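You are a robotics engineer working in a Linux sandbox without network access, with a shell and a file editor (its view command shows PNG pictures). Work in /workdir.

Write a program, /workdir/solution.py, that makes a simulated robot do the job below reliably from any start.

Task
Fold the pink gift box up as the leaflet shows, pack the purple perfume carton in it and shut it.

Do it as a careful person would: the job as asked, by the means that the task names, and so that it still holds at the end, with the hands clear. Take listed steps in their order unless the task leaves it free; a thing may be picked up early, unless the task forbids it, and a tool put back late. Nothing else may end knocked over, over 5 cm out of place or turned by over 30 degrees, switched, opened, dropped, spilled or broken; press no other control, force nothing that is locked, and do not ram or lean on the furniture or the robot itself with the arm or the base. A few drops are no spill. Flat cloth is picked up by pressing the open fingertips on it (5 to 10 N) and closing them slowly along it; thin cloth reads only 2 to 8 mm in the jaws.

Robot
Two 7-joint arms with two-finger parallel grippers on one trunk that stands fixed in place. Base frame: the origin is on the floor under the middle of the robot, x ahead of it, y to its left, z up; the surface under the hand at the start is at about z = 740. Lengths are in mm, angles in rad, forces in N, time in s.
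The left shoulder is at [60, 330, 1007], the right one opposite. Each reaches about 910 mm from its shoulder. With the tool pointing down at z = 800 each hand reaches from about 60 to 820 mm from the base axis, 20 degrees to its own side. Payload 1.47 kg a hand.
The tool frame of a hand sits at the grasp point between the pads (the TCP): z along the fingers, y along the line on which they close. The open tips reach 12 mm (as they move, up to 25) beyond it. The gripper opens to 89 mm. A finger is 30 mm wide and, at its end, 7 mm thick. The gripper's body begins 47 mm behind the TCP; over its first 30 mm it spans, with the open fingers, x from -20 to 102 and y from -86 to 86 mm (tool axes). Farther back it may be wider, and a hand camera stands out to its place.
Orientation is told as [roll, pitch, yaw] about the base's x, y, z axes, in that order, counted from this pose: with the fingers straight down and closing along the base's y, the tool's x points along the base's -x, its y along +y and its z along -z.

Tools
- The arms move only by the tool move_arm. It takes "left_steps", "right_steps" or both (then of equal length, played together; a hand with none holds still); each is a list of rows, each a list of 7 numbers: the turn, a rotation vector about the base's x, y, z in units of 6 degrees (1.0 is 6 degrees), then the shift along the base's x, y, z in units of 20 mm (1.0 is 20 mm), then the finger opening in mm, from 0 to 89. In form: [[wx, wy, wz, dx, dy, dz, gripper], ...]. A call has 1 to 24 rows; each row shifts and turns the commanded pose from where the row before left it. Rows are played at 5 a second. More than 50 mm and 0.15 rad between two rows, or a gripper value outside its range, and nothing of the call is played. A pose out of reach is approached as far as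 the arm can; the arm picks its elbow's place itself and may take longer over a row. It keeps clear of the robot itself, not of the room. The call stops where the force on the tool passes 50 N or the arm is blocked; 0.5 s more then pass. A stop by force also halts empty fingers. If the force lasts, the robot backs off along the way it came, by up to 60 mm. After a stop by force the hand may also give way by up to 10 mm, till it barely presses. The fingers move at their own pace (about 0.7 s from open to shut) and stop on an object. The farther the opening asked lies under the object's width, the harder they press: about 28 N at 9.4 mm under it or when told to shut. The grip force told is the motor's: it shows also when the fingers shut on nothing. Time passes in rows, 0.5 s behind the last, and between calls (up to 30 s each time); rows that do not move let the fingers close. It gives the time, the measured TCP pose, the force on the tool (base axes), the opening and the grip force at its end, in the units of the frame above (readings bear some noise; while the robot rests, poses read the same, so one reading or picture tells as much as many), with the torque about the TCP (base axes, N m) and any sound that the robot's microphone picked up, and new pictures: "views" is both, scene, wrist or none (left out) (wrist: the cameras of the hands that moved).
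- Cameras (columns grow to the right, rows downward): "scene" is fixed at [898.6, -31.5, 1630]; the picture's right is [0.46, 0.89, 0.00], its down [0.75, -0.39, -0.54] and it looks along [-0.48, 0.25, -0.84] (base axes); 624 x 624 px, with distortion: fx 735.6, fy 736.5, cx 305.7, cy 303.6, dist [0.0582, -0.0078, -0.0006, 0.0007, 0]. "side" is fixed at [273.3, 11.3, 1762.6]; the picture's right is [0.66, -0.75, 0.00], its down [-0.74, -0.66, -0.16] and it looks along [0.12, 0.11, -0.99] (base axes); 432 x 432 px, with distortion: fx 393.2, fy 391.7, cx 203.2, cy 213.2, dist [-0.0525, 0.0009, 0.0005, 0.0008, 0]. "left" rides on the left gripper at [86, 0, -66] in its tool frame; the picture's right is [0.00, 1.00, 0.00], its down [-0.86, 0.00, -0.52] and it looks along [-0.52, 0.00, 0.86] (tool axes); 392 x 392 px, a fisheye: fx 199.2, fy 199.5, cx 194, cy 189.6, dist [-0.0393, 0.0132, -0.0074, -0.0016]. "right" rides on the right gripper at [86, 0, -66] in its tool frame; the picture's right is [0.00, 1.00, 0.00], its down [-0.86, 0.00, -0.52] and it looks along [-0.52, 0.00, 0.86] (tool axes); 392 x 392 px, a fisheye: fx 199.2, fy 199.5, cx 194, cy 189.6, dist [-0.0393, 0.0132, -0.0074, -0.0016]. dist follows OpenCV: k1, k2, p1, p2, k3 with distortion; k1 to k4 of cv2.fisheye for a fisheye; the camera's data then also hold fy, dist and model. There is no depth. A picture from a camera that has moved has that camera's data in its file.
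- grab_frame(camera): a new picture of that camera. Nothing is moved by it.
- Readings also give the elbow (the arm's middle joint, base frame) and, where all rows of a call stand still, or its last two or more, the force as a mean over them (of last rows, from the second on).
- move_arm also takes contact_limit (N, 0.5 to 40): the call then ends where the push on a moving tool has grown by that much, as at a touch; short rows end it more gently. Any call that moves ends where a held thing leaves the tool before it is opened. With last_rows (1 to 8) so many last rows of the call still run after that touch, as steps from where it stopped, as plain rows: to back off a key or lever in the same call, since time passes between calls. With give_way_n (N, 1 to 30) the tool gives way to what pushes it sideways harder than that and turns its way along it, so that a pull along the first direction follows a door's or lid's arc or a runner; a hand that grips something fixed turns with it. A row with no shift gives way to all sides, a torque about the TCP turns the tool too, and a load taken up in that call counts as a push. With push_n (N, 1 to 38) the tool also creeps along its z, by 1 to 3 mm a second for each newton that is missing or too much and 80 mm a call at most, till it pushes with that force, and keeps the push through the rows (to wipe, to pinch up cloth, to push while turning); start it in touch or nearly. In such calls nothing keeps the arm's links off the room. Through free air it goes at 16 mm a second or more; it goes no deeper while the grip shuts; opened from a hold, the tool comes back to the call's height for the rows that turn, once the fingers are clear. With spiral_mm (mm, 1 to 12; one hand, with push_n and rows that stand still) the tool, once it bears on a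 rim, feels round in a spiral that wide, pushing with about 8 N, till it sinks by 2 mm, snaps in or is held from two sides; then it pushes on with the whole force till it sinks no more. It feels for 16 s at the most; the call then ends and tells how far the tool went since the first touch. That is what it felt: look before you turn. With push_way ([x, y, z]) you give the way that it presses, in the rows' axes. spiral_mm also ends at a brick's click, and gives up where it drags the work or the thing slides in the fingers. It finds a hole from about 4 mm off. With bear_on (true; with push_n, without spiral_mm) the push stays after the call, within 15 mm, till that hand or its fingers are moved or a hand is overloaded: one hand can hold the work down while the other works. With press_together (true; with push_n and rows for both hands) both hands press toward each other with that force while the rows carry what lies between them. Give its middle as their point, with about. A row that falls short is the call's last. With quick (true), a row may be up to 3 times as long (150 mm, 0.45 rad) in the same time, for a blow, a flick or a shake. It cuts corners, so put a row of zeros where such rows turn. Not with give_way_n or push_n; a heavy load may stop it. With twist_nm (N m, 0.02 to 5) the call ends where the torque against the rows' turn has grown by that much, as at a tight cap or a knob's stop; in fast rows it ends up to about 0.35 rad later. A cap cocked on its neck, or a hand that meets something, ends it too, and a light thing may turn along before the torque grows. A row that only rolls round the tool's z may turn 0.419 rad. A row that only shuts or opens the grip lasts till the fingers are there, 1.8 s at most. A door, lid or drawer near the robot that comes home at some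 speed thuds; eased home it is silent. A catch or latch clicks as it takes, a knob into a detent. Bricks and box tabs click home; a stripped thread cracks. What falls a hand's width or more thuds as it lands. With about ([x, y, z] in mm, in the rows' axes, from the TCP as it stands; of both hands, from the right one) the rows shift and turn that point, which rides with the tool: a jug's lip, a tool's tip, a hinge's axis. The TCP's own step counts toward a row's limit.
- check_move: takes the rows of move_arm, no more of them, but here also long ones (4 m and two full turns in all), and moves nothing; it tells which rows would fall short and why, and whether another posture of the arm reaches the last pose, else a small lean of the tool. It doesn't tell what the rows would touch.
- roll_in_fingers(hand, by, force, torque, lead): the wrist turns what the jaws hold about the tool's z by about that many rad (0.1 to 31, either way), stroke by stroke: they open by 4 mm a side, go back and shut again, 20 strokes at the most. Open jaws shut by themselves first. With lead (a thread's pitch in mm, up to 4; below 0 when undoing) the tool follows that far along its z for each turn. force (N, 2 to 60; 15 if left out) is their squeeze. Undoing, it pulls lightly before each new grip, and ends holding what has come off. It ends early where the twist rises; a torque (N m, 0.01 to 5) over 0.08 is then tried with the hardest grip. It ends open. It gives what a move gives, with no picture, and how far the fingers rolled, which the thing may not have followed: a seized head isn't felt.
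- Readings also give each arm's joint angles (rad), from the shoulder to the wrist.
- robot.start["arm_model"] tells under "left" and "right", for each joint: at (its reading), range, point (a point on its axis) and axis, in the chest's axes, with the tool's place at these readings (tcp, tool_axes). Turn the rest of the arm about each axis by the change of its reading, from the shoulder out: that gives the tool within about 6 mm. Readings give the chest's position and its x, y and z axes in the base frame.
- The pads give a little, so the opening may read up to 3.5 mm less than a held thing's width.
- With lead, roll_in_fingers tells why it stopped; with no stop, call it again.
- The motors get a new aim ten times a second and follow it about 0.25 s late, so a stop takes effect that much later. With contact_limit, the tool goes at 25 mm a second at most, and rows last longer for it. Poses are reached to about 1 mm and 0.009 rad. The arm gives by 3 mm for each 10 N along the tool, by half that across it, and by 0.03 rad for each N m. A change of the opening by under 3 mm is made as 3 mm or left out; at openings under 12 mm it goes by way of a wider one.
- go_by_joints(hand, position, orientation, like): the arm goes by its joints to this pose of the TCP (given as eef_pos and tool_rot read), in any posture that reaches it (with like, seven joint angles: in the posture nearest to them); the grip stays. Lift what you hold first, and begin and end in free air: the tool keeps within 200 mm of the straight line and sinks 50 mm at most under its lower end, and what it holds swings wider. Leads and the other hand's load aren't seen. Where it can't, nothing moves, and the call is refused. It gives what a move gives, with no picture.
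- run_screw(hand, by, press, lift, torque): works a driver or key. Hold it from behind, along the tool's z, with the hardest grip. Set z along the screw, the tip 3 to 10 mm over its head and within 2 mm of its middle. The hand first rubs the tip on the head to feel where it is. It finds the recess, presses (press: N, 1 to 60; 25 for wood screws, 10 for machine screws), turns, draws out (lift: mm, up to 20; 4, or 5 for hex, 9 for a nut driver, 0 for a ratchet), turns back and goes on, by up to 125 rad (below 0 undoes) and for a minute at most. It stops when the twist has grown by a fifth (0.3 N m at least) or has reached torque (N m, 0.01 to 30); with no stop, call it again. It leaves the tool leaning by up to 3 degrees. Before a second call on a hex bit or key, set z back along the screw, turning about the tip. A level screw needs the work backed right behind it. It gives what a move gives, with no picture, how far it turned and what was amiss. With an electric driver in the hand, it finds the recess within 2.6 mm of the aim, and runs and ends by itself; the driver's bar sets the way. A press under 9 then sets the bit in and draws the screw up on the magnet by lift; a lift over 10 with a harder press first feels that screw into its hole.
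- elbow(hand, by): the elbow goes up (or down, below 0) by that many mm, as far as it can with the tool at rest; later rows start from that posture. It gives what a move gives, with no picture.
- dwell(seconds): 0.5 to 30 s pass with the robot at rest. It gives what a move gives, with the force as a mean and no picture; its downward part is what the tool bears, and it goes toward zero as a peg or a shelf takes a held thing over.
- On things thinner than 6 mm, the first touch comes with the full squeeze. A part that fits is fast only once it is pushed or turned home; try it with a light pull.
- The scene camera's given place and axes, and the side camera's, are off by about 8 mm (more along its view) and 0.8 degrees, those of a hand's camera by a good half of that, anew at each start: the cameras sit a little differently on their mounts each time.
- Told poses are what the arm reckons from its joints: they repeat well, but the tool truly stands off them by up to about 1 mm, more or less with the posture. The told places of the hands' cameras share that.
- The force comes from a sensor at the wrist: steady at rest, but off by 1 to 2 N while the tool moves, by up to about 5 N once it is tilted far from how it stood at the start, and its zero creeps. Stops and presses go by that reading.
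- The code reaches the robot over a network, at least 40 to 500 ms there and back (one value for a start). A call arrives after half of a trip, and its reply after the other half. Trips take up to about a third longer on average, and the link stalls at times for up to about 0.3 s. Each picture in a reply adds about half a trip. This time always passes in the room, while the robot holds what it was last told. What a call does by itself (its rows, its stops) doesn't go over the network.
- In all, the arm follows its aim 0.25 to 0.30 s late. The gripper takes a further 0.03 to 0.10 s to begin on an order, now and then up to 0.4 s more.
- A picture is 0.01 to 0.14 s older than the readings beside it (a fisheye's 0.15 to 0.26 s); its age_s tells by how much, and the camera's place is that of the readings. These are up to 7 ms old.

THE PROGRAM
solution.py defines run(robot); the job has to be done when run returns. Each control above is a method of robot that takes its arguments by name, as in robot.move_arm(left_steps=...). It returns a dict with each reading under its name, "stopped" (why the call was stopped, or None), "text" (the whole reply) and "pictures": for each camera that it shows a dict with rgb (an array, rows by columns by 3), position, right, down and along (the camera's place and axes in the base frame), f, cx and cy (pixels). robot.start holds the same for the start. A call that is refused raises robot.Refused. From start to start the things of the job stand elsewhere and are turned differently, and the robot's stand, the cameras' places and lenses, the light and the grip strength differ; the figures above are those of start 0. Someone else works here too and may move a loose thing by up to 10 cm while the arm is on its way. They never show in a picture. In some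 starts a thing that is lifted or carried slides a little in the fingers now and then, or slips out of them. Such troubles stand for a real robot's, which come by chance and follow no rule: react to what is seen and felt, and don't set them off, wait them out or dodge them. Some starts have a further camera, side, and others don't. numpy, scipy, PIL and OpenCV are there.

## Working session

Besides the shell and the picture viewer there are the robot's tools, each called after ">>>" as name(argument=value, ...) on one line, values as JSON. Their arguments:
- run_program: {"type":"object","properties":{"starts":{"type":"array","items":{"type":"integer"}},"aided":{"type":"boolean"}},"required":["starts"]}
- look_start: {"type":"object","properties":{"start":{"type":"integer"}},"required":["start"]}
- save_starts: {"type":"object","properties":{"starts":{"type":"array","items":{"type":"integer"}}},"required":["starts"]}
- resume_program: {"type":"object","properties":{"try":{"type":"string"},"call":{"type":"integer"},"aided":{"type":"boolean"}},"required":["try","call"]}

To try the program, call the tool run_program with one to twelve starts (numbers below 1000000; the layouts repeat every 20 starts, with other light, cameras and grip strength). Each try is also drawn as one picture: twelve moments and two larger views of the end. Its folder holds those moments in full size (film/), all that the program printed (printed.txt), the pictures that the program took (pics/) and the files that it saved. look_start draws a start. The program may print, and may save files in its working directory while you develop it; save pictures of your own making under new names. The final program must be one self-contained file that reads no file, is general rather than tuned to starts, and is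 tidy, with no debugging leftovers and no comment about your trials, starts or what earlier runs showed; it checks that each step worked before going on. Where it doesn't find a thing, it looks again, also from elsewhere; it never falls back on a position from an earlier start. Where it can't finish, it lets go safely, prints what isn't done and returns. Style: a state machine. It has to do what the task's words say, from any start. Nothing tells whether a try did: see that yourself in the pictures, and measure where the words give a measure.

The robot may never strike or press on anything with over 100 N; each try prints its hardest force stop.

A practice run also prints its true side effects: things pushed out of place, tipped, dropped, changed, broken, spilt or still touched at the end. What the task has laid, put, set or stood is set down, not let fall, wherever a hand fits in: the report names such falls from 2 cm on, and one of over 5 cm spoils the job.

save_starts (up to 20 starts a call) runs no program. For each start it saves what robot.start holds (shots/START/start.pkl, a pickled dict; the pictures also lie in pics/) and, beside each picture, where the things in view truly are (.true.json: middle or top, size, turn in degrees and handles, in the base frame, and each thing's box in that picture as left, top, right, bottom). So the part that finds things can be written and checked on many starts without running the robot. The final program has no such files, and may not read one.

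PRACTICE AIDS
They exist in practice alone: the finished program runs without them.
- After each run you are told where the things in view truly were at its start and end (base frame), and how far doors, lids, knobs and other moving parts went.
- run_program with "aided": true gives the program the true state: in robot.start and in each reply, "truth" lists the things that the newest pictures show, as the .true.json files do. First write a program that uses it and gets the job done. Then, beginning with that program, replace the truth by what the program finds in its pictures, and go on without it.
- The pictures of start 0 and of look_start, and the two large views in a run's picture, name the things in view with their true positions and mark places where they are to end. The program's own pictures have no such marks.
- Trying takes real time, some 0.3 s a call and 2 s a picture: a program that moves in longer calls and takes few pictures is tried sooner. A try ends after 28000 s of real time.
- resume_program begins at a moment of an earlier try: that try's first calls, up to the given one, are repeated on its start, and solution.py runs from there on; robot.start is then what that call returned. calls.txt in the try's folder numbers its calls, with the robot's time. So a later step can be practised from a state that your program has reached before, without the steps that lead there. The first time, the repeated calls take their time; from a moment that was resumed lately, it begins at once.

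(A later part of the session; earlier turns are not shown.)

View /workdir/dev/m.png

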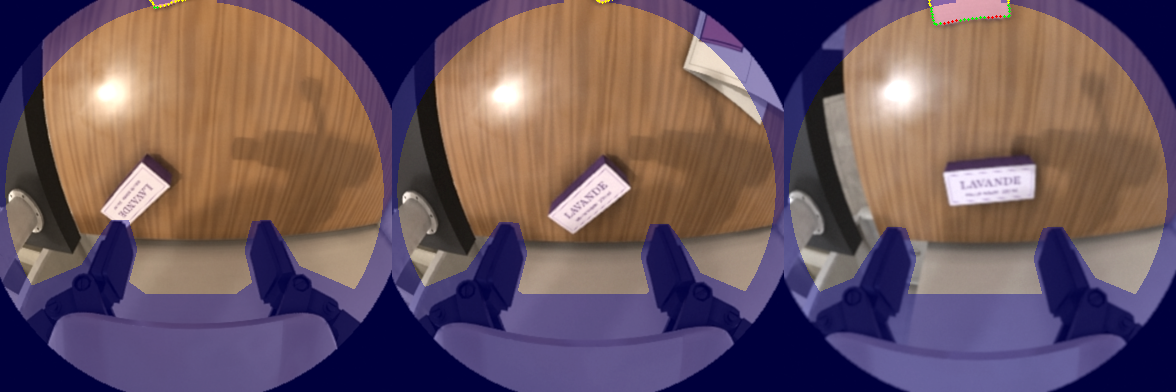

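```bash
cd /workdir; wc -l dev/s_*.py; cat dev/build; cat dev/s_head.py
```

```text
   108 dev/s_dev.py
   391 dev/s_eyes.py
     5 dev/s_eyes0.py
   391 dev/s_eyes_065.py
   346 dev/s_head.py
   340 dev/s_head_064.py
   340 dev/s_head_065.py
   854 dev/s_job.py
   850 dev/s_job_064.py
   854 dev/s_job_065.py
  4479 total
#!/bin/bash
# build [eyes file] [extra python line]
cd /workdir/dev
{ cat s_head.py ${1:-s_eyes.py} s_job.py s_dev.py; echo "$2"; } > /workdir/solution.py
python3 -m py_compile /workdir/solution.py
"""Folds the pink gift box as its leaflet shows, packs the purple perfume carton in it and shuts it.

Lengths are in mm, angles in degrees and forces in N. Most places are given in the box's frame: its origin
lies on the table under the middle of the base, x runs along the box to its right, y toward the lid, z up.
"""
import re
from collections import Counter, namedtuple

import cv2
import numpy as np
from scipy.spatial.transform import Rotation

TABLE = 740.0
HANDS = ("left", "right")
SIDE = {"left": -1, "right": 1}
OTHER = {"left": "right", "right": "left"}
X, Y, Z = np.eye(3)
TOOL_AT_ZERO = np.diag([-1.0, 1.0, -1.0])

CARD = 3.0                      # thickness of the card
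HINGE = CARD / 2                # height of the creases in the flat blank
HALF_LENGTH, HALF_WIDTH = 93.2, 54.0
WALL, LID = 53.1, 104.6         # from crease to crease
CARTON = (120.0, 52.0, 36.0)
GRIP, GRIP_HEIGHT = 48.0, 18.0  # opening that holds the carton gently, and the fingertips' height on it

Pose = namedtuple("Pose", "position axes opening")


class Setback(Exception):
    """A step did not work; the hands are freed, and the robot looks at what is left to do."""


# ---------------------------------------------------------------------------------------------- geometry

def vec(*values):
    return np.array(values, float)


def unit(v):
    return np.asarray(v, float) / np.linalg.norm(v)


def sin(degrees):
    return np.sin(np.radians(degrees))


def cos(degrees):
    return np.cos(np.radians(degrees))


def turn(axis, degrees):
    return cv2.Rodrigues(unit(axis) * np.radians(degrees))[0]


def rotvec(a, b):
    """The rotation vector that takes the axes a to the axes b."""
    return Rotation.from_matrix(b @ a.T).as_rotvec()


def nearest(angle, to, period=360):
    """The angle, changed by whole periods so that it lies nearest to another."""
    return to + (angle - to + period / 2) % period - period / 2


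def steps(start, end, count):
    """Even steps from start (left out) to end."""
    return np.linspace(start, end, count + 1)[1:]


def tool_axes(along, camera):
    """Axes of a tool whose fingers point along one direction, with its camera toward another."""
    z = unit(along)
    x = unit(np.asarray(camera, float) - z * np.dot(camera, z))
    return np.column_stack([x, np.cross(z, x), z])


def lean(x=0.0, y=0.0):
    """Where the fingers point when the wrist leans toward +x and +y by these angles."""
    return unit([-np.tan(np.radians(x)), -np.tan(np.radians(y)), -1.0])


def finger_reach(opening):
    """How far the fingertips stand beyond the TCP; the fingers swing on links 55 mm long."""
    return np.sqrt(55.0 ** 2 - (opening / 2 - 9.0) ** 2) - 29.9


# A finger's back: its distance from the pad, at so far from the tip along the tool.
FINGER_BACK = ((4.5, 0.0), (10.5, -7.0), (41.0, -65.0))
SHUT_TIP = np.array([(x, s * y, z) for x in (-15, 15) for s in (-1, 1) for y, z in FINGER_BACK[:2]])


class Place:
    """A frame on the table top."""

    def __init__(self, x, y, yaw, lift=0.0):
        self.x, self.y, self.yaw = x, y, yaw
        self.origin = vec(x, y, TABLE + lift)
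        self.axes = turn(Z, yaw)

    def world(self, points):
        return self.origin + np.asarray(points, float) @ self.axes.T

    def local(self, points):
        return (np.asarray(points, float) - self.origin) @ self.axes

    def near(self, other, mm, degrees):
        return (np.hypot(self.x - other.x, self.y - other.y) <= mm
                and abs(nearest(self.yaw - other.yaw, 0)) <= degrees)

    def pose(self, tip, along, camera, opening=0.0, offset=(0, 0, 0), floor=1.5):
        """The pose with the middle of the fingertips (or the tool point offset from it) at tip.

        It is raised where a finger would come nearer to the table than floor.
        """
        axes = self.axes @ tool_axes(along, camera)
        middle = self.world(tip) - axes @ vec(*offset)
        corners = np.array([(x, s * (opening / 2 + y), z) for x in (-15, 15) for s in (-1, 1) for y, z in FINGER_BACK])
        lowest = middle[2] + (corners @ axes[2]).min() - TABLE
        middle = middle + Z * max(0.0, floor - lowest)
        return Pose(middle - axes[:, 2] * finger_reach(opening), axes, float(round(opening)))

    def touch(self, point, normal, along, camera, gap=0.0):
        """The pose in which the shut fingers stand gap off the plane through point, on its normal's side."""
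        depth = (SHUT_TIP @ tool_axes(along, camera).T @ normal).min()
        return self.pose(vec(*point) + normal * (gap - depth), along, camera)


# ---------------------------------------------------------------------------------------------- motion

class Arm:
    """Kinematics of one arm: tells what it can reach, and which way round its wrist has to turn."""

    def __init__(self, model, chest):
        self.zero = vec(*model["at"])
        self.low, self.high = np.array(model["range"], float).T
        self.points = np.array(model["point"]) + chest
        self.shafts = np.array([unit(axis) for axis in model["axis"]])
        self.tcp = vec(*model["tcp"]) + chest
        u, _, vt = np.linalg.svd(np.array(model["tool_axes"]).T)
        self.tool = u @ vt
        self.shoulder = self.points[0]

    def forward(self, joints):
        """The tool's position and axes, and each joint's point and axis."""
        rotation, shift, points, shafts = np.eye(3), np.zeros(3), [], []
        turns = Rotation.from_rotvec(self.shafts * (joints - self.zero)[:, None]).as_matrix()
        for point, shaft, step in zip(self.points, self.shafts, turns):
            points.append(rotation @ point + shift)
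            shafts.append(rotation @ shaft)
            shift = shift + rotation @ (point - step @ point)
            rotation = rotation @ step
        return rotation @ self.tcp + shift, rotation @ self.tool, np.array(points), np.array(shafts)

    def solve(self, position, axes, joints, rounds=60, pull=0.3, elbow=Z):
        """Joint angles for a pose, found from the given ones with the elbow drawn one way, and the error left."""
        for i in range(rounds):
            at, now, points, shafts = self.forward(joints)
            error = np.r_[(position - at) / 300, rotvec(now, axes)]
            jacobian = np.vstack([np.cross(shafts, at - points).T / 300, shafts.T])
            change = jacobian.T @ np.linalg.solve(jacobian @ jacobian.T + 1e-3 * np.eye(6), error)
            if i < rounds - 8:
                wish = np.r_[np.cross(shafts[:3], points[3] - points[:3]) @ elbow / 150, 0, 0, 0, 0]
                wish += 3 * (np.clip(joints, self.low + 0.4, self.high - 0.4) - joints)
                wish -= vec(0, 0, 0.15, 0, 0.05, 0, 0) * joints
                change += (np.eye(7) - np.linalg.pinv(jacobian) @ jacobian) @ wish * pull
            joints = np.clip(joints + change * 0.4 / max(0.4, np.abs(change).max()), self.low + 0.03, self.high - 0.03)
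        return joints, np.linalg.norm(error)

    def posture(self, position, axes):
        """The best joint angles for a pose, and the error left."""
        toward = position - self.shoulder
        swing = np.arctan2(toward[1], toward[0]) * self.shafts[0][2]
        found = [self.solve(position, axes, vec(swing, 0, 0, 1.4, 0, 1.4, roll)) for roll in (-2, 0, 2)]
        return min(found, key=lambda f: f[1] * 1000 - self.forward(f[0])[2][3][2] / 100 + abs(f[0][6]) * 0.1)

    def reaches(self, pose, spare=15.0):
        outward = unit((pose.position - self.shoulder) * vec(1, 1, 0))
        return all(self.posture(pose.position + outward * s * spare, pose.axes)[1] < 0.01 for s in (1, -1))


class Rig:
    """Both arms: keeps their readings and their commanded poses, and turns ways into rows."""

    def __init__(self, robot):
        self.robot = robot
        start = robot.start
        self.arms = {hand: Arm(start["arm_model"][hand], vec(*start["chest position"])) for hand in HANDS}
        self.clicks = 0
        self.read(start)
        self.aim = {hand: Pose(self.position[hand], self.axes[hand], float(np.clip(round(self.width[hand]), 0, 89)))
                    for hand in HANDS}

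    def read(self, reply):
        def each(name):
            return {hand: np.array(reply[f"{hand}_{name}"], float) for hand in HANDS}

        self.position, self.force, self.joints = each("eef_pos"), each("ft_force"), each("joint angles")
        self.elbow = each("elbow")
        self.width = {hand: float(width) for hand, width in each("grip_width").items()}
        self.axes = {hand: Rotation.from_euler("xyz", angles).as_matrix() @ TOOL_AT_ZERO
                     for hand, angles in each("tool_rot").items()}
        self.clicks += sum(line.count("click") for line in reply["text"].splitlines() if line.startswith("heard"))

    def tip(self, hand):
        return self.position[hand] + self.axes[hand][:, 2] * finger_reach(self.width[hand])

    def shifted(self, hand, shift=(0, 0, 0), opening=None):
        aim = self.aim[hand]
        return Pose(aim.position + vec(*shift), aim.axes, aim.opening if opening is None else float(opening))

    def take_stand(self, hand):
        """From here on, count the commanded pose as being where the hand is."""
        self.aim[hand] = Pose(self.position[hand], self.axes[hand], self.aim[hand].opening)

    def divide(self, hand, way, mm, rad):
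        """The way from the commanded pose, in steps of at most so many mm and rad."""
        poses, last = [], self.aim[hand]
        for pose in way:
            shift, spin = pose.position - last.position, rotvec(last.axes, pose.axes)
            count = max(1, int(np.ceil(max(np.linalg.norm(shift) / mm, np.linalg.norm(spin) / rad))))
            poses += [Pose(last.position + shift * t, cv2.Rodrigues(spin * t)[0] @ last.axes, pose.opening)
                      for t in steps(0, 1, count)]
            last = pose
        return poses

    def send(self, hand, poses, **options):
        """One call of move_arm; returns why it was stopped."""
        rows, last = [], self.aim[hand]
        for pose in poses:
            spin, shift = rotvec(last.axes, pose.axes) / np.radians(6), (pose.position - last.position) / 20
            rows.append([float(value) for value in (*spin, *shift, pose.opening)])
            last = pose
        try:
            reply = self.robot.move_arm(**{f"{hand}_steps": rows}, **options)
        except self.robot.Refused as refusal:
            raise Setback(f"a move of the {hand} arm was refused: {refusal}")
        self.aim[hand] = last
        self.read(reply)
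        if reply["stopped"]:
            self.take_stand(hand)
        return reply["stopped"]

    def move(self, hand, way, mm=45.0, rad=0.14, settle=0, loaded=False, carrying=False, **options):
        """Plays a pose or a list of poses; returns whether contact_limit ended it.

        A loaded hand stands off its commanded pose, so its error is left as it is. Card that leaves a loose
        grip stops a call too; that only matters while something is carried.
        """
        poses = self.divide(hand, [way] if isinstance(way, Pose) else way, mm, rad)
        poses += poses[-1:] * settle
        while poses:
            stop = self.send(hand, poses[:24], **options)
            if not stop:
                poses = poses[24:]
            elif "held thing left" in stop and not carrying:
                row = re.search(r"row (\d+)", stop)
                rest = poses[int(row.group(1)) if row else 1:] or poses[-1:]
                poses = self.divide(hand, rest, max(mm, 20.0), rad)
            elif "contact_limit" in options and "as was asked" in stop:
                return True
            else:
                raise Setback(f"the {hand} arm was {stop}")
        if "push_n" in options:
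            self.take_stand(hand)
        elif not loaded:
            self.arrive(hand)
        return False

    def arrive(self, hand):
        """Waits for a hand that lags behind its commanded pose."""
        for _ in range(5):
            was = self.position[hand]
            if np.linalg.norm(was - self.aim[hand].position) < 2.5:
                break
            self.send(hand, [self.aim[hand]])
            if np.linalg.norm(self.position[hand] - was) < 0.5:
                break
        self.take_stand(hand)

    def glide(self, hand, pose, goal):
        """A straight way through free air, on which the wrist turns so as to end at the joint angles goal."""
        arm, start, joints = self.arms[hand], self.aim[hand], self.joints[hand]
        direct, error = joints, 0.0
        for step in self.divide(hand, [pose], 100.0, 0.3):
            direct, left = arm.solve(step.position, step.axes, direct, rounds=12, pull=0.1)
            error = max(error, left)
        way = [pose]
        if error > 0.01 or np.abs(direct - goal).max() > 0.6:
            parts = steps(0, 1, 1 + int(np.abs(goal - joints).max() / 0.27))[:-1]
            way = [Pose(start.position + (pose.position - start.position) * t,
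                        arm.forward(joints + (goal - joints) * t)[1], pose.opening) for t in parts] + way
        self.move(hand, way, mm=80.0, rad=0.3, quick=True)
        if np.linalg.norm(self.position[hand] - pose.position) > 3:
            self.move(hand, pose)

    def by_joints(self, hand, pose, joints, elbow=Z):
        """Goes to a pose by the joints. Unlike rows, this sets the posture: near these joints, the elbow one way."""
        goal = self.arms[hand].solve(pose.position, pose.axes, joints, elbow=elbow)[0]
        angles = Rotation.from_matrix(pose.axes @ TOOL_AT_ZERO).as_euler("xyz")
        try:
            reply = self.robot.go_by_joints(hand=hand, position=pose.position.tolist(), orientation=angles.tolist(),
                                            like=goal.tolist())
        except self.robot.Refused:
            self.glide(hand, pose, goal)
            return
        self.read(reply)
        self.take_stand(hand)
        if reply["stopped"]:
            raise Setback(f"the {hand} arm was {reply['stopped']}")
        if pose.opening != self.aim[hand].opening:
            self.move(hand, pose, settle=2)

    def travel(self, hand, pose, roll_last=False):
        """Goes through free air; a long roll of the wrist is made on its own, before or after the way."""
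        arm, start = self.arms[hand], self.aim[hand]
        if (np.linalg.norm(pose.position - start.position) < 8 and pose.opening == start.opening
                and np.linalg.norm(rotvec(start.axes, pose.axes)) < 0.05):
            return
        goal = arm.posture(pose.position, pose.axes)[0]
        roll = np.eye(7)[6] * (goal[6] - self.joints[hand][6])
        if abs(roll[6]) < 0.7:
            roll[6] = 0
        spin = turn(arm.tool.T @ arm.shafts[6], np.degrees(roll[6]))
        if roll_last:
            self.glide(hand, pose._replace(axes=pose.axes @ spin.T), goal - roll)
            if np.abs(goal - self.joints[hand]).max() > 0.3:
                self.by_joints(hand, pose, goal)
            return
        if roll.any():
            self.by_joints(hand, start._replace(axes=start.axes @ spin), self.joints[hand] + roll)
        ahead, inward, _ = arm.forward(goal)[2][3] - arm.shoulder
        if hand == "right" and ahead > inward + 100:             # the elbow would graze the wall at the table's end
            self.by_joints(hand, pose, goal, elbow=Z + 0.6 * Y)
        else:
            self.glide(hand, pose, goal)

    def push(self, hand, force, way, rows=8, drift=(0, 0, 0), **options):
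        """Builds up a push along a way, while the hand drifts so far."""
        poses = [self.shifted(hand, vec(*drift) * t) for t in steps(0, 1, rows)]
        self.move(hand, poses, push_n=force, push_way=[float(v) for v in unit(way)], **options)

    def press_down(self, hand, force, slant=0.33, **options):
        """Pushes down. The arm gives away from its shoulder, which a slant toward it makes up for."""
        inward = unit((self.arms[hand].shoulder - self.position[hand]) * vec(1, 1, 0))
        self.push(hand, force, slant * inward - Z, **options)
```

```bash
cd /workdir; sed -n 1,420p dev/s_job.py
```

```text
# ---------------------------------------------------------------------------------------------- poses at the box

WORK = Place(490, 140, -90)     # where both hands reach all sides of the box
LOOKOUTS = ((0, 0, 0), (-40, 40, 60), (30, -50, 60))     # shifts of the rest poses, for looking from elsewhere


def rest_pose(box, hand):
    """Clear of the box, with all of it in the hand camera's view."""
    stand = Place(WORK.x, np.clip(box.y, 20, 230), -90)
    return stand.pose((SIDE[hand] * 190, -45, 225), lean(x=SIDE[hand] * 15), X * SIDE[hand])


def pad_pose(box, point, outward, camera, opening=42, tilt=8):
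    """Open fingers that lean outward, with the tip of the outer one's pad at point."""
    along = -Z * cos(tilt) - outward * sin(tilt)
    outer = np.sign(tool_axes(along, camera)[:, 1] @ outward)
    return box.pose(point, along, camera, opening, offset=(0, outer * opening / 2, 0), floor=-1.5)


def under_tuck(box, x, z):
    return box.pose((x, 228, z), lean(x=-50), -Y)


def behind_tuck(box, angle):
    """The left fingers behind the tuck flap, when back wall, lid and flap stand at this angle."""
    y, z = 172 * vec(cos(angle), sin(angle)) + 17 * vec(sin(angle), -cos(angle))
    return box.pose((-62, HALF_WIDTH + y, HINGE + z), lean(x=-50), -Y)


def lid_corner(box, angle, opening=0, back=0):
    """The left fingers round the lid's far corner, when back wall and lid stand at this angle."""
    up = vec(0, cos(angle), sin(angle))
    along = X * cos(40) - up * sin(40)
    tip = vec(-62, HALF_WIDTH, HINGE) + up * 146 - along * back
    return box.pose(tip, along, -X * sin(40) - up * cos(40), opening)


def on_back_wall(box, angle, gap=0):
    normal = vec(0, sin(angle), -cos(angle))
    point = vec(30, 51 + 48 * cos(angle), HINGE + 48 * sin(angle))
    return box.touch(point, normal, lean(5, 12), X, CARD / 2 + gap)


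def on_front_wall(box, angle):
    """The right fingers on the outside of the front wall; only what lies within the wall's height touches it."""
    tilt, radius = np.interp(angle, (30, 70), (52, 40)), np.interp(angle, (30, 70), (33, 42))
    up, inward = vec(-cos(angle), sin(angle)), vec(sin(angle), cos(angle))
    back = np.linspace(0, 40, 81)
    across = np.interp(back, (0, 7), (4.5, 10.5))
    outline = np.vstack([np.outer(-back, (sin(tilt), -cos(tilt))) + np.outer(s * across, (cos(tilt), sin(tilt)))
                         for s in (-1, 1)])
    depth = (outline[outline @ up + radius <= WALL] @ inward).max()
    y, z = up * radius - inward * (CARD / 2 + depth)
    return box.pose((40, y - HALF_WIDTH, HINGE + z), lean(y=-tilt), X)


def on_ear(box, s, end, angle, gap=0, shift=(0, 0, 0)):
    """Shut fingers on the outside of an ear: s is its side, end is -1 at the front wall and 1 at the back."""
    up, inward = vec(0, end * cos(88), sin(88)), vec(0, -end * sin(88), cos(88))
    outward, normal = X * s * cos(angle) + inward * sin(angle), X * s * sin(angle) - inward * cos(angle)
    if end < 0:
        along = lean(s * np.interp(angle, (-60, -20, 30, 90), (25, 42, 42, 35)),
                     np.interp(angle, (-60, 0, 60, 150), (-14, -8, -6, 2)))
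    else:
        along = lean(s * np.interp(angle, (-60, -20, 30, 80, 130), (38, 45, 50, 50, 35)),
                     np.interp(angle, (-60, 0, 50, 90, 150), (20, 10, 0, -10, -17)))
    point = vec(s * 90, end * HALF_WIDTH, HINGE) + up * 16 + outward * 33 + vec(*shift)
    return box.touch(point, normal, along, -Y, CARD / 2 + gap)


def scoop_pose(box, s, x, z, slope, opening):
    """Fingers that point inward and down by slope, with the lower one's tip at (x, z) on side s."""
    along, normal = vec(-s * cos(slope), 0, -sin(slope)), vec(-s * sin(slope), 0, cos(slope))
    tip = vec(s * x, -18, z) + normal * opening / 2 - along * 3.9
    return box.pose(tip, along * cos(15) + Y * sin(15), Y, opening)


def round_inner_wall(box, s, wall, slope, opening=8, radius=24, below=4):
    """Fingers loosely round an inner wall that stands at slope, while its outer wall stands at wall."""
    x = HALF_LENGTH + 59 * cos(wall) + radius * cos(slope) + below * sin(slope)
    z = HINGE + 59 * sin(wall) + radius * sin(slope) - below * cos(slope)
    return scoop_pose(box, s, x, z, slope, opening)


def fork_pose(box, s, x, z, opening=0, tilt=0):
    """Fingers astride a side wall, with the inner one's pad at (x, z) on side s."""
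    tip = vec(s * x, 0, z) + vec(s * cos(tilt), 0, -sin(tilt)) * opening / 2
    return box.pose(tip, lean(x=s * tilt), -Y, opening)


def on_wing(box, s, angle, lid, gap=0, shift=(0, 0, 0)):
    """Shut fingers on the outside of a lid wing; lid counts from upright toward shut."""
    up, inward = vec(0, -sin(lid), cos(lid)), vec(0, -cos(lid), -sin(lid))
    outward, normal = X * s * cos(angle) + inward * sin(angle), X * s * sin(angle) - inward * cos(angle)
    along = lean(s * np.interp(angle, (90, 180), (60, 52)), np.interp(angle, (0, 60, 120, 180), (20, 0, -28, -42)))
    point = vec(s * 82, HALF_WIDTH, HINGE + WALL) + up * 48 + outward * 31 + vec(*shift)
    return box.touch(point, normal, along, X * s, CARD / 2 + gap)


def on_lid(lid, short_of_edge, off=CARD / 2):
    """(y, z) of a point on the outside of the lid."""
    radius = LID - short_of_edge
    return vec(HALF_WIDTH - radius * sin(lid) + off * cos(lid), HINGE + WALL + radius * cos(lid) + off * sin(lid))


def on_tuck(lid, tuck, radius, off=CARD / 2):
    """(y, z) of a point on the outside of the tuck flap."""
    angle = lid + tuck
    return on_lid(lid, 0, 0) + radius * vec(-sin(angle), cos(angle)) + off * vec(cos(angle), sin(angle))


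def round_tuck(box, lid, tuck, opening=0, radius=12):
    angle = lid + tuck
    return box.pose((-25, *on_tuck(lid, tuck, radius, 0)), vec(0, sin(angle), -cos(angle)), -X, opening)


def rear_finger(box, point, pitch, opening):
    """The left hand over the lid, with the tip of its rear finger at point (y, z)."""
    middle = point - opening / 2 * vec(cos(pitch), sin(pitch))
    along = vec(0, sin(pitch), -cos(pitch)) * cos(6) + X * sin(6)
    return box.pose((15, *middle), along, -X, opening, offset=(15, 0, 0))


def astride_edge(box, lid, tuck, further):
    """The rear finger on the lid and the front one on the tuck flap, both set further back by so much."""
    rear = on_lid(lid, 38)
    span = rear - on_tuck(lid, tuck, 27)
    return rear_finger(box, rear + vec(further, 0), np.degrees(np.arctan2(span[1], span[0])), np.linalg.norm(span))


def before_front_wall(box, shift=(0, 0, 0)):
    return box.touch(vec(42, -56, 42) + vec(*shift), -Y, lean(55, -8), -Y)


def behind_back_wall(box, shift=(0, 0, 0)):
    return box.touch(vec(18, 53.5, 40) + vec(*shift), Y, lean(45, 10), Y)


def over_carton(place, height, opening):
    """The fingers on either long side of a carton at this place."""
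    return place.pose((0, 0, height), -Z, X, opening)


# Where and how a finger holds the base down: spot, the fingers' direction, the camera's side, force.
Hold = namedtuple("Hold", "spot along camera force")
HOLD_BACK_WALL = Hold((25, 76), lean(-20, 20), X, 32)
HOLD_BASE = Hold((10, -5), lean(30, -35), X, 25)
HOLD_FROM_LEFT = Hold((-26, 24), lean(-25, -6), -Y, 24)


def hold_pose(box, hold, height, shift=(0, 0, 0)):
    return box.pose(vec(*hold.spot, 0) + vec(*shift), hold.along, hold.camera, floor=height)


# ---------------------------------------------------------------------------------------------- the job

class Job:
    """The state machine. Each state first checks its own goal against what was last seen.

    If the goal is met, it names the next state. If not, it acts and names none: the hands then go to rest,
    look at the box, and the same state is entered again.
    """

    TRIES = 4

    def __init__(self, robot):
        self.rig = Rig(robot)
        self.eyes = Eyes(robot, self.rig)
        self.box = self.carton = None
        self.folds = dict.fromkeys(FLAPS, 0.0)
        self.before = {}            # flaps that may have moved since both hands last looked, with their angles then
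        self.locked = set()
        self.calibrated = False
        self.states = {
            "find the things": self.find_things,
            "clear the carton away": self.clear_carton,
            "turn the blank": self.turn_blank,
            "crease the back wall": self.crease_back,
            "raise the lid": self.raise_lid,
            "move to the work place": self.move_blank,
            "fold the back wall": self.fold_back_wall,
            "fold the front wall": self.fold_front_wall,
            "fold the right ears": lambda: self.fold_ears("right", "fold the left ears"),
            "fold the left ears": lambda: self.fold_ears("left", "fold the left side"),
            "fold the left side": lambda: self.fold_side("left", "fold the right side"),
            "fold the right side": lambda: self.fold_side("right", "fold the right wing"),
            "fold the right wing": lambda: self.fold_wing("right", "fold the left wing"),
            "fold the left wing": lambda: self.fold_wing("left", "fold the tuck flap"),
            "fold the tuck flap": self.fold_tuck,
            "pack the carton": self.pack_carton,
            "shut the lid": self.shut_lid,
        }

    def run(self, state="find the things"):
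        tries = Counter()
        while state != "done":
            try:
                following = self.states[state]()
            except Setback as setback:
                print(f"{state}: {setback}")
                self.free_hands()
                following = None
            if following:
                state = following
                continue
            tries[state] += 1
            if tries[state] > self.TRIES or not self.take_stock():
                left = list(self.states)
                print("Not done: " + ", ".join(left[left.index(state):]) + ".")
                return
        print("Done: the box is folded up, packed and shut.")

    # ------------------------------------------------------------------------------------------ looking

    def expect(self, folds):
        """Notes flaps that are about to be moved, with the angles at which they should come to rest."""
        self.before = {**{name: self.folds[name] for name in folds}, **self.before}
        self.folds.update(folds)

    def look(self, hands=HANDS, leeway=5.0):
        """Brings the box's place and folds up to date from the cameras of hands that are at rest."""
        seen = self.eyes.fit_box(self.eyes.views(hands), self.box, self.folds, self.before, leeway)
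        if seen is None:
            raise Setback("the box is not to be made out")
        self.box, self.folds = seen

    def confirm(self, hand, mm=7.0):
        """One hand looks at the folds, and whether the box is still where the other took it to be."""
        planned = self.box
        self.look([hand], leeway=mm / 14)
        if not self.box.near(planned, mm, 5):
            raise Setback("the box has moved")
        self.box = planned

    def take_stock(self):
        """Rests both hands and looks at the box, if need be from elsewhere; returns whether it was seen."""
        if self.box is None:
            return True
        for shift in LOOKOUTS:
            try:
                for hand in HANDS:
                    self.rest(hand, shift)
                self.look()
                self.before = {}
                return True
            except Setback as setback:
                print(f"looking at the box: {setback}")
                self.free_hands()
        return False

    def seek_carton(self, hands=HANDS):
        """Finds the carton from where the hands are, or else from above the table's right half."""
        self.carton = self.eyes.find_carton(self.eyes.views(hands))
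        for x, y in ((470, -190), (400, -260), (540, -80)):
            if self.carton is not None:
                return
            self.rig.travel("right", over_carton(Place(x, y, 90), 190, 78))
            self.carton = self.eyes.find_carton(self.eyes.views(["right"]))
        if self.carton is None:
            raise Setback("the carton is not to be seen")

    # ------------------------------------------------------------------------------------------ hands

    def by(self, hand, shift, opening=None):
        """The commanded pose, shifted along the box's axes."""
        return self.rig.shifted(hand, self.box.axes @ vec(*shift), opening)

    def rest(self, hand, shift=(0, 0, 0)):
        pose = rest_pose(self.box or WORK, hand)
        self.rig.travel(hand, pose._replace(position=pose.position + vec(*shift)), roll_last=True)

    def withdraw(self, hand, up=12, back=130):
        """Lifts the fingers off and draws them back along their own direction."""
        rig = self.rig
        rig.move(hand, [rig.shifted(hand, Z * up), rig.shifted(hand, Z * up - rig.aim[hand].axes[:, 2] * back)])

    def free_hands(self):
        """Lets go of everything and lifts the hands clear, after a step that went wrong."""
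        rig = self.rig
        for hand in sorted(HANDS, key=lambda hand: -rig.tip(hand)[2]):
            try:
                if rig.width[hand] > 1.5:
                    rig.move(hand, rig.shifted(hand, opening=min(89, round(rig.width[hand]) + 28)), settle=3)
                if rig.tip(hand)[2] < TABLE + 180:
                    self.withdraw(hand, back=90)
                    rig.move(hand, rig.shifted(hand, Z * max(0.0, TABLE + 170 - rig.tip(hand)[2])))
            except Setback as setback:
                print(f"freeing the {hand} hand: {setback}")

    def hold(self, hand, hold):
        """Sets a finger on the card and keeps pressing on it, then checks where the box is."""
        rig, box = self.rig, self.box
        rig.travel(hand, hold_pose(box, hold, 0, -hold.along * 130))
        rig.move(hand, hold_pose(box, hold, 0, -hold.along * 45 + Z * 25))
        way = [hold_pose(box, hold, 30), hold_pose(box, hold, CARD + 3)]
        if rig.move(hand, way, mm=10, contact_limit=12) and rig.tip(hand)[2] > TABLE + 22:
            raise Setback("the finger met something above the base")
        rig.press_down(hand, hold.force, bear_on=True)
        self.folds["base"] = 0.0
        self.confirm(OTHER[hand])

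    def pinch(self, hand, pose):
        self.rig.move(hand, pose, settle=4)
        if not 1.8 < self.rig.width[hand] < 5.5:
            raise Setback(f"the {hand} fingers hold {self.rig.width[hand]:.1f} mm instead of one layer of card")

    def pinch_lid(self):
        """Takes the lid by its corner with the left hand; returns the angle at which the back wall stood."""
        box, angle = self.box, self.folds["back"]
        self.rig.travel("left", lid_corner(box, angle, 60, back=70))
        self.rig.move("left", lid_corner(box, angle, 60, back=4), mm=20, settle=1)
        self.pinch("left", lid_corner(box, angle))
        self.confirm("right", 16)
        return angle

    def swing_lid(self, start, end, **options):
        count = 1 + int(abs(end - start) / 6)
        self.rig.move("left", [lid_corner(self.box, angle) for angle in steps(start, end, count)], settle=1, **options)

    def release_lid(self, angle):
        self.rig.move("left", lid_corner(self.box, angle, 50, back=2), settle=3)
        self.rig.move("left", lid_corner(self.box, angle, 50, back=75))

    def clamp(self, hand):
        """Holds the box by its front wall, then checks where it is."""
        s = SIDE[hand]
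        along = lean(x=s * 15)

        def pose(back, opening):
            return self.box.pose(vec(s * 28, -HALF_WIDTH, 32) - along * back, along, X * s, opening)

        self.rig.travel(hand, pose(110, 30))
        self.rig.move(hand, pose(40, 30))
        if self.rig.move(hand, pose(0, 30), mm=10, contact_limit=8):
            raise Setback("the fingers met something above the front wall")
        self.pinch(hand, pose(0, 0))
        self.confirm(OTHER[hand])

    def unclamp(self, hand):
        self.rig.move(hand, self.rig.shifted(hand, opening=30), settle=2)
        self.withdraw(hand, up=0, back=110)

    def peel(self, hand, edge, outward, camera, radius, first_push, strokes):
        """Lifts a flat edge by friction: a pad presses against it and follows its arc. Returns the angle reached."""
        rig, box = self.rig, self.box

        def pose(height):
            return pad_pose(box, vec(*edge, height) + outward * 7, outward, camera)

        def spoke(angle):
            return box.axes @ (outward * cos(angle) + Z * sin(angle))

        rig.travel(hand, pose(70))
        rig.move(hand, pose(8), settle=2)
        free = rig.force[hand]
        rig.move(hand, pose(-0.3), mm=4, settle=2, loaded=True)
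        rig.push(hand, first_push, -spoke(0), rows=16)
        reached = 0
        for angle, rows, force in strokes:
            way = [rig.shifted(hand, radius * (spoke(a) - spoke(reached))) for a in steps(reached, angle, rows)]
            rig.move(hand, way, push_n=force, push_way=[float(v) for v in -spoke((reached + angle) / 2)])
            if np.linalg.norm(rig.force[hand] - free) < 2:
                break
            reached = angle
        return reached

    def pick_carton(self):
        """Takes the carton by its long sides and lifts it just off the table; returns the place it had."""
        rig = self.rig

        def grasp_place():
            return Place(self.carton.x, self.carton.y, nearest(self.carton.yaw, 60, 180))

        for _ in range(3):
            place = grasp_place()
            rig.travel("right", over_carton(place, 130, 78))
            self.seek_carton(["right"])
            if grasp_place().near(place, 25, 25) and np.linalg.norm(rig.tip("right")[:2] - place.origin[:2]) < 10:
                break
        else:
            raise Setback("the carton is not where it was seen")
        place = grasp_place()
        rig.move("right", over_carton(place, 48, 78), mm=25)
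        if rig.move("right", over_carton(place, GRIP_HEIGHT, 78), mm=10, contact_limit=6):
            raise Setback("the fingers came down on the carton")
        closing = over_carton(place, GRIP_HEIGHT, 50)
        rig.move("right", closing._replace(opening=60.0))
        rig.move("right", closing._replace(opening=GRIP), settle=3)
        if abs(rig.width["right"] - CARTON[1]) > 2.5:
            raise Setback(f"the fingers hold {rig.width['right']:.0f} mm instead of the carton")
        self.carry_carton([over_carton(place, GRIP_HEIGHT + 10, GRIP)], mm=5)
        return place

    def carry_carton(self, way, mm=25):
        """Carries the carton along a way. If the arm is stopped with it, it is set down there."""
        try:
            self.rig.move("right", way, mm=mm, settle=1, carrying=True)
        except Setback:
            if self.rig.width["right"] > GRIP + 1.5:
                self.set_carton_down()
            raise
        if self.rig.width["right"] < GRIP + 1.5:
            raise Setback("the carton has slipped out")

    def set_carton_down(self):
        rig = self.rig
        drop = rig.tip("right")[2] - TABLE - GRIP_HEIGHT + 4
        rig.move("right", rig.shifted("right", -Z * drop), mm=3, contact_limit=4)
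        rig.move("right", rig.shifted("right", opening=60), settle=2)

    # ------------------------------------------------------------------------------------------ states

    def find_things(self):
        """Finds the blank, then learns from several views of it how the hand cameras really sit."""
        rig, eyes = self.rig, self.eyes
        if self.calibrated:
            return "clear the carton away"
        for shift in LOOKOUTS:
```

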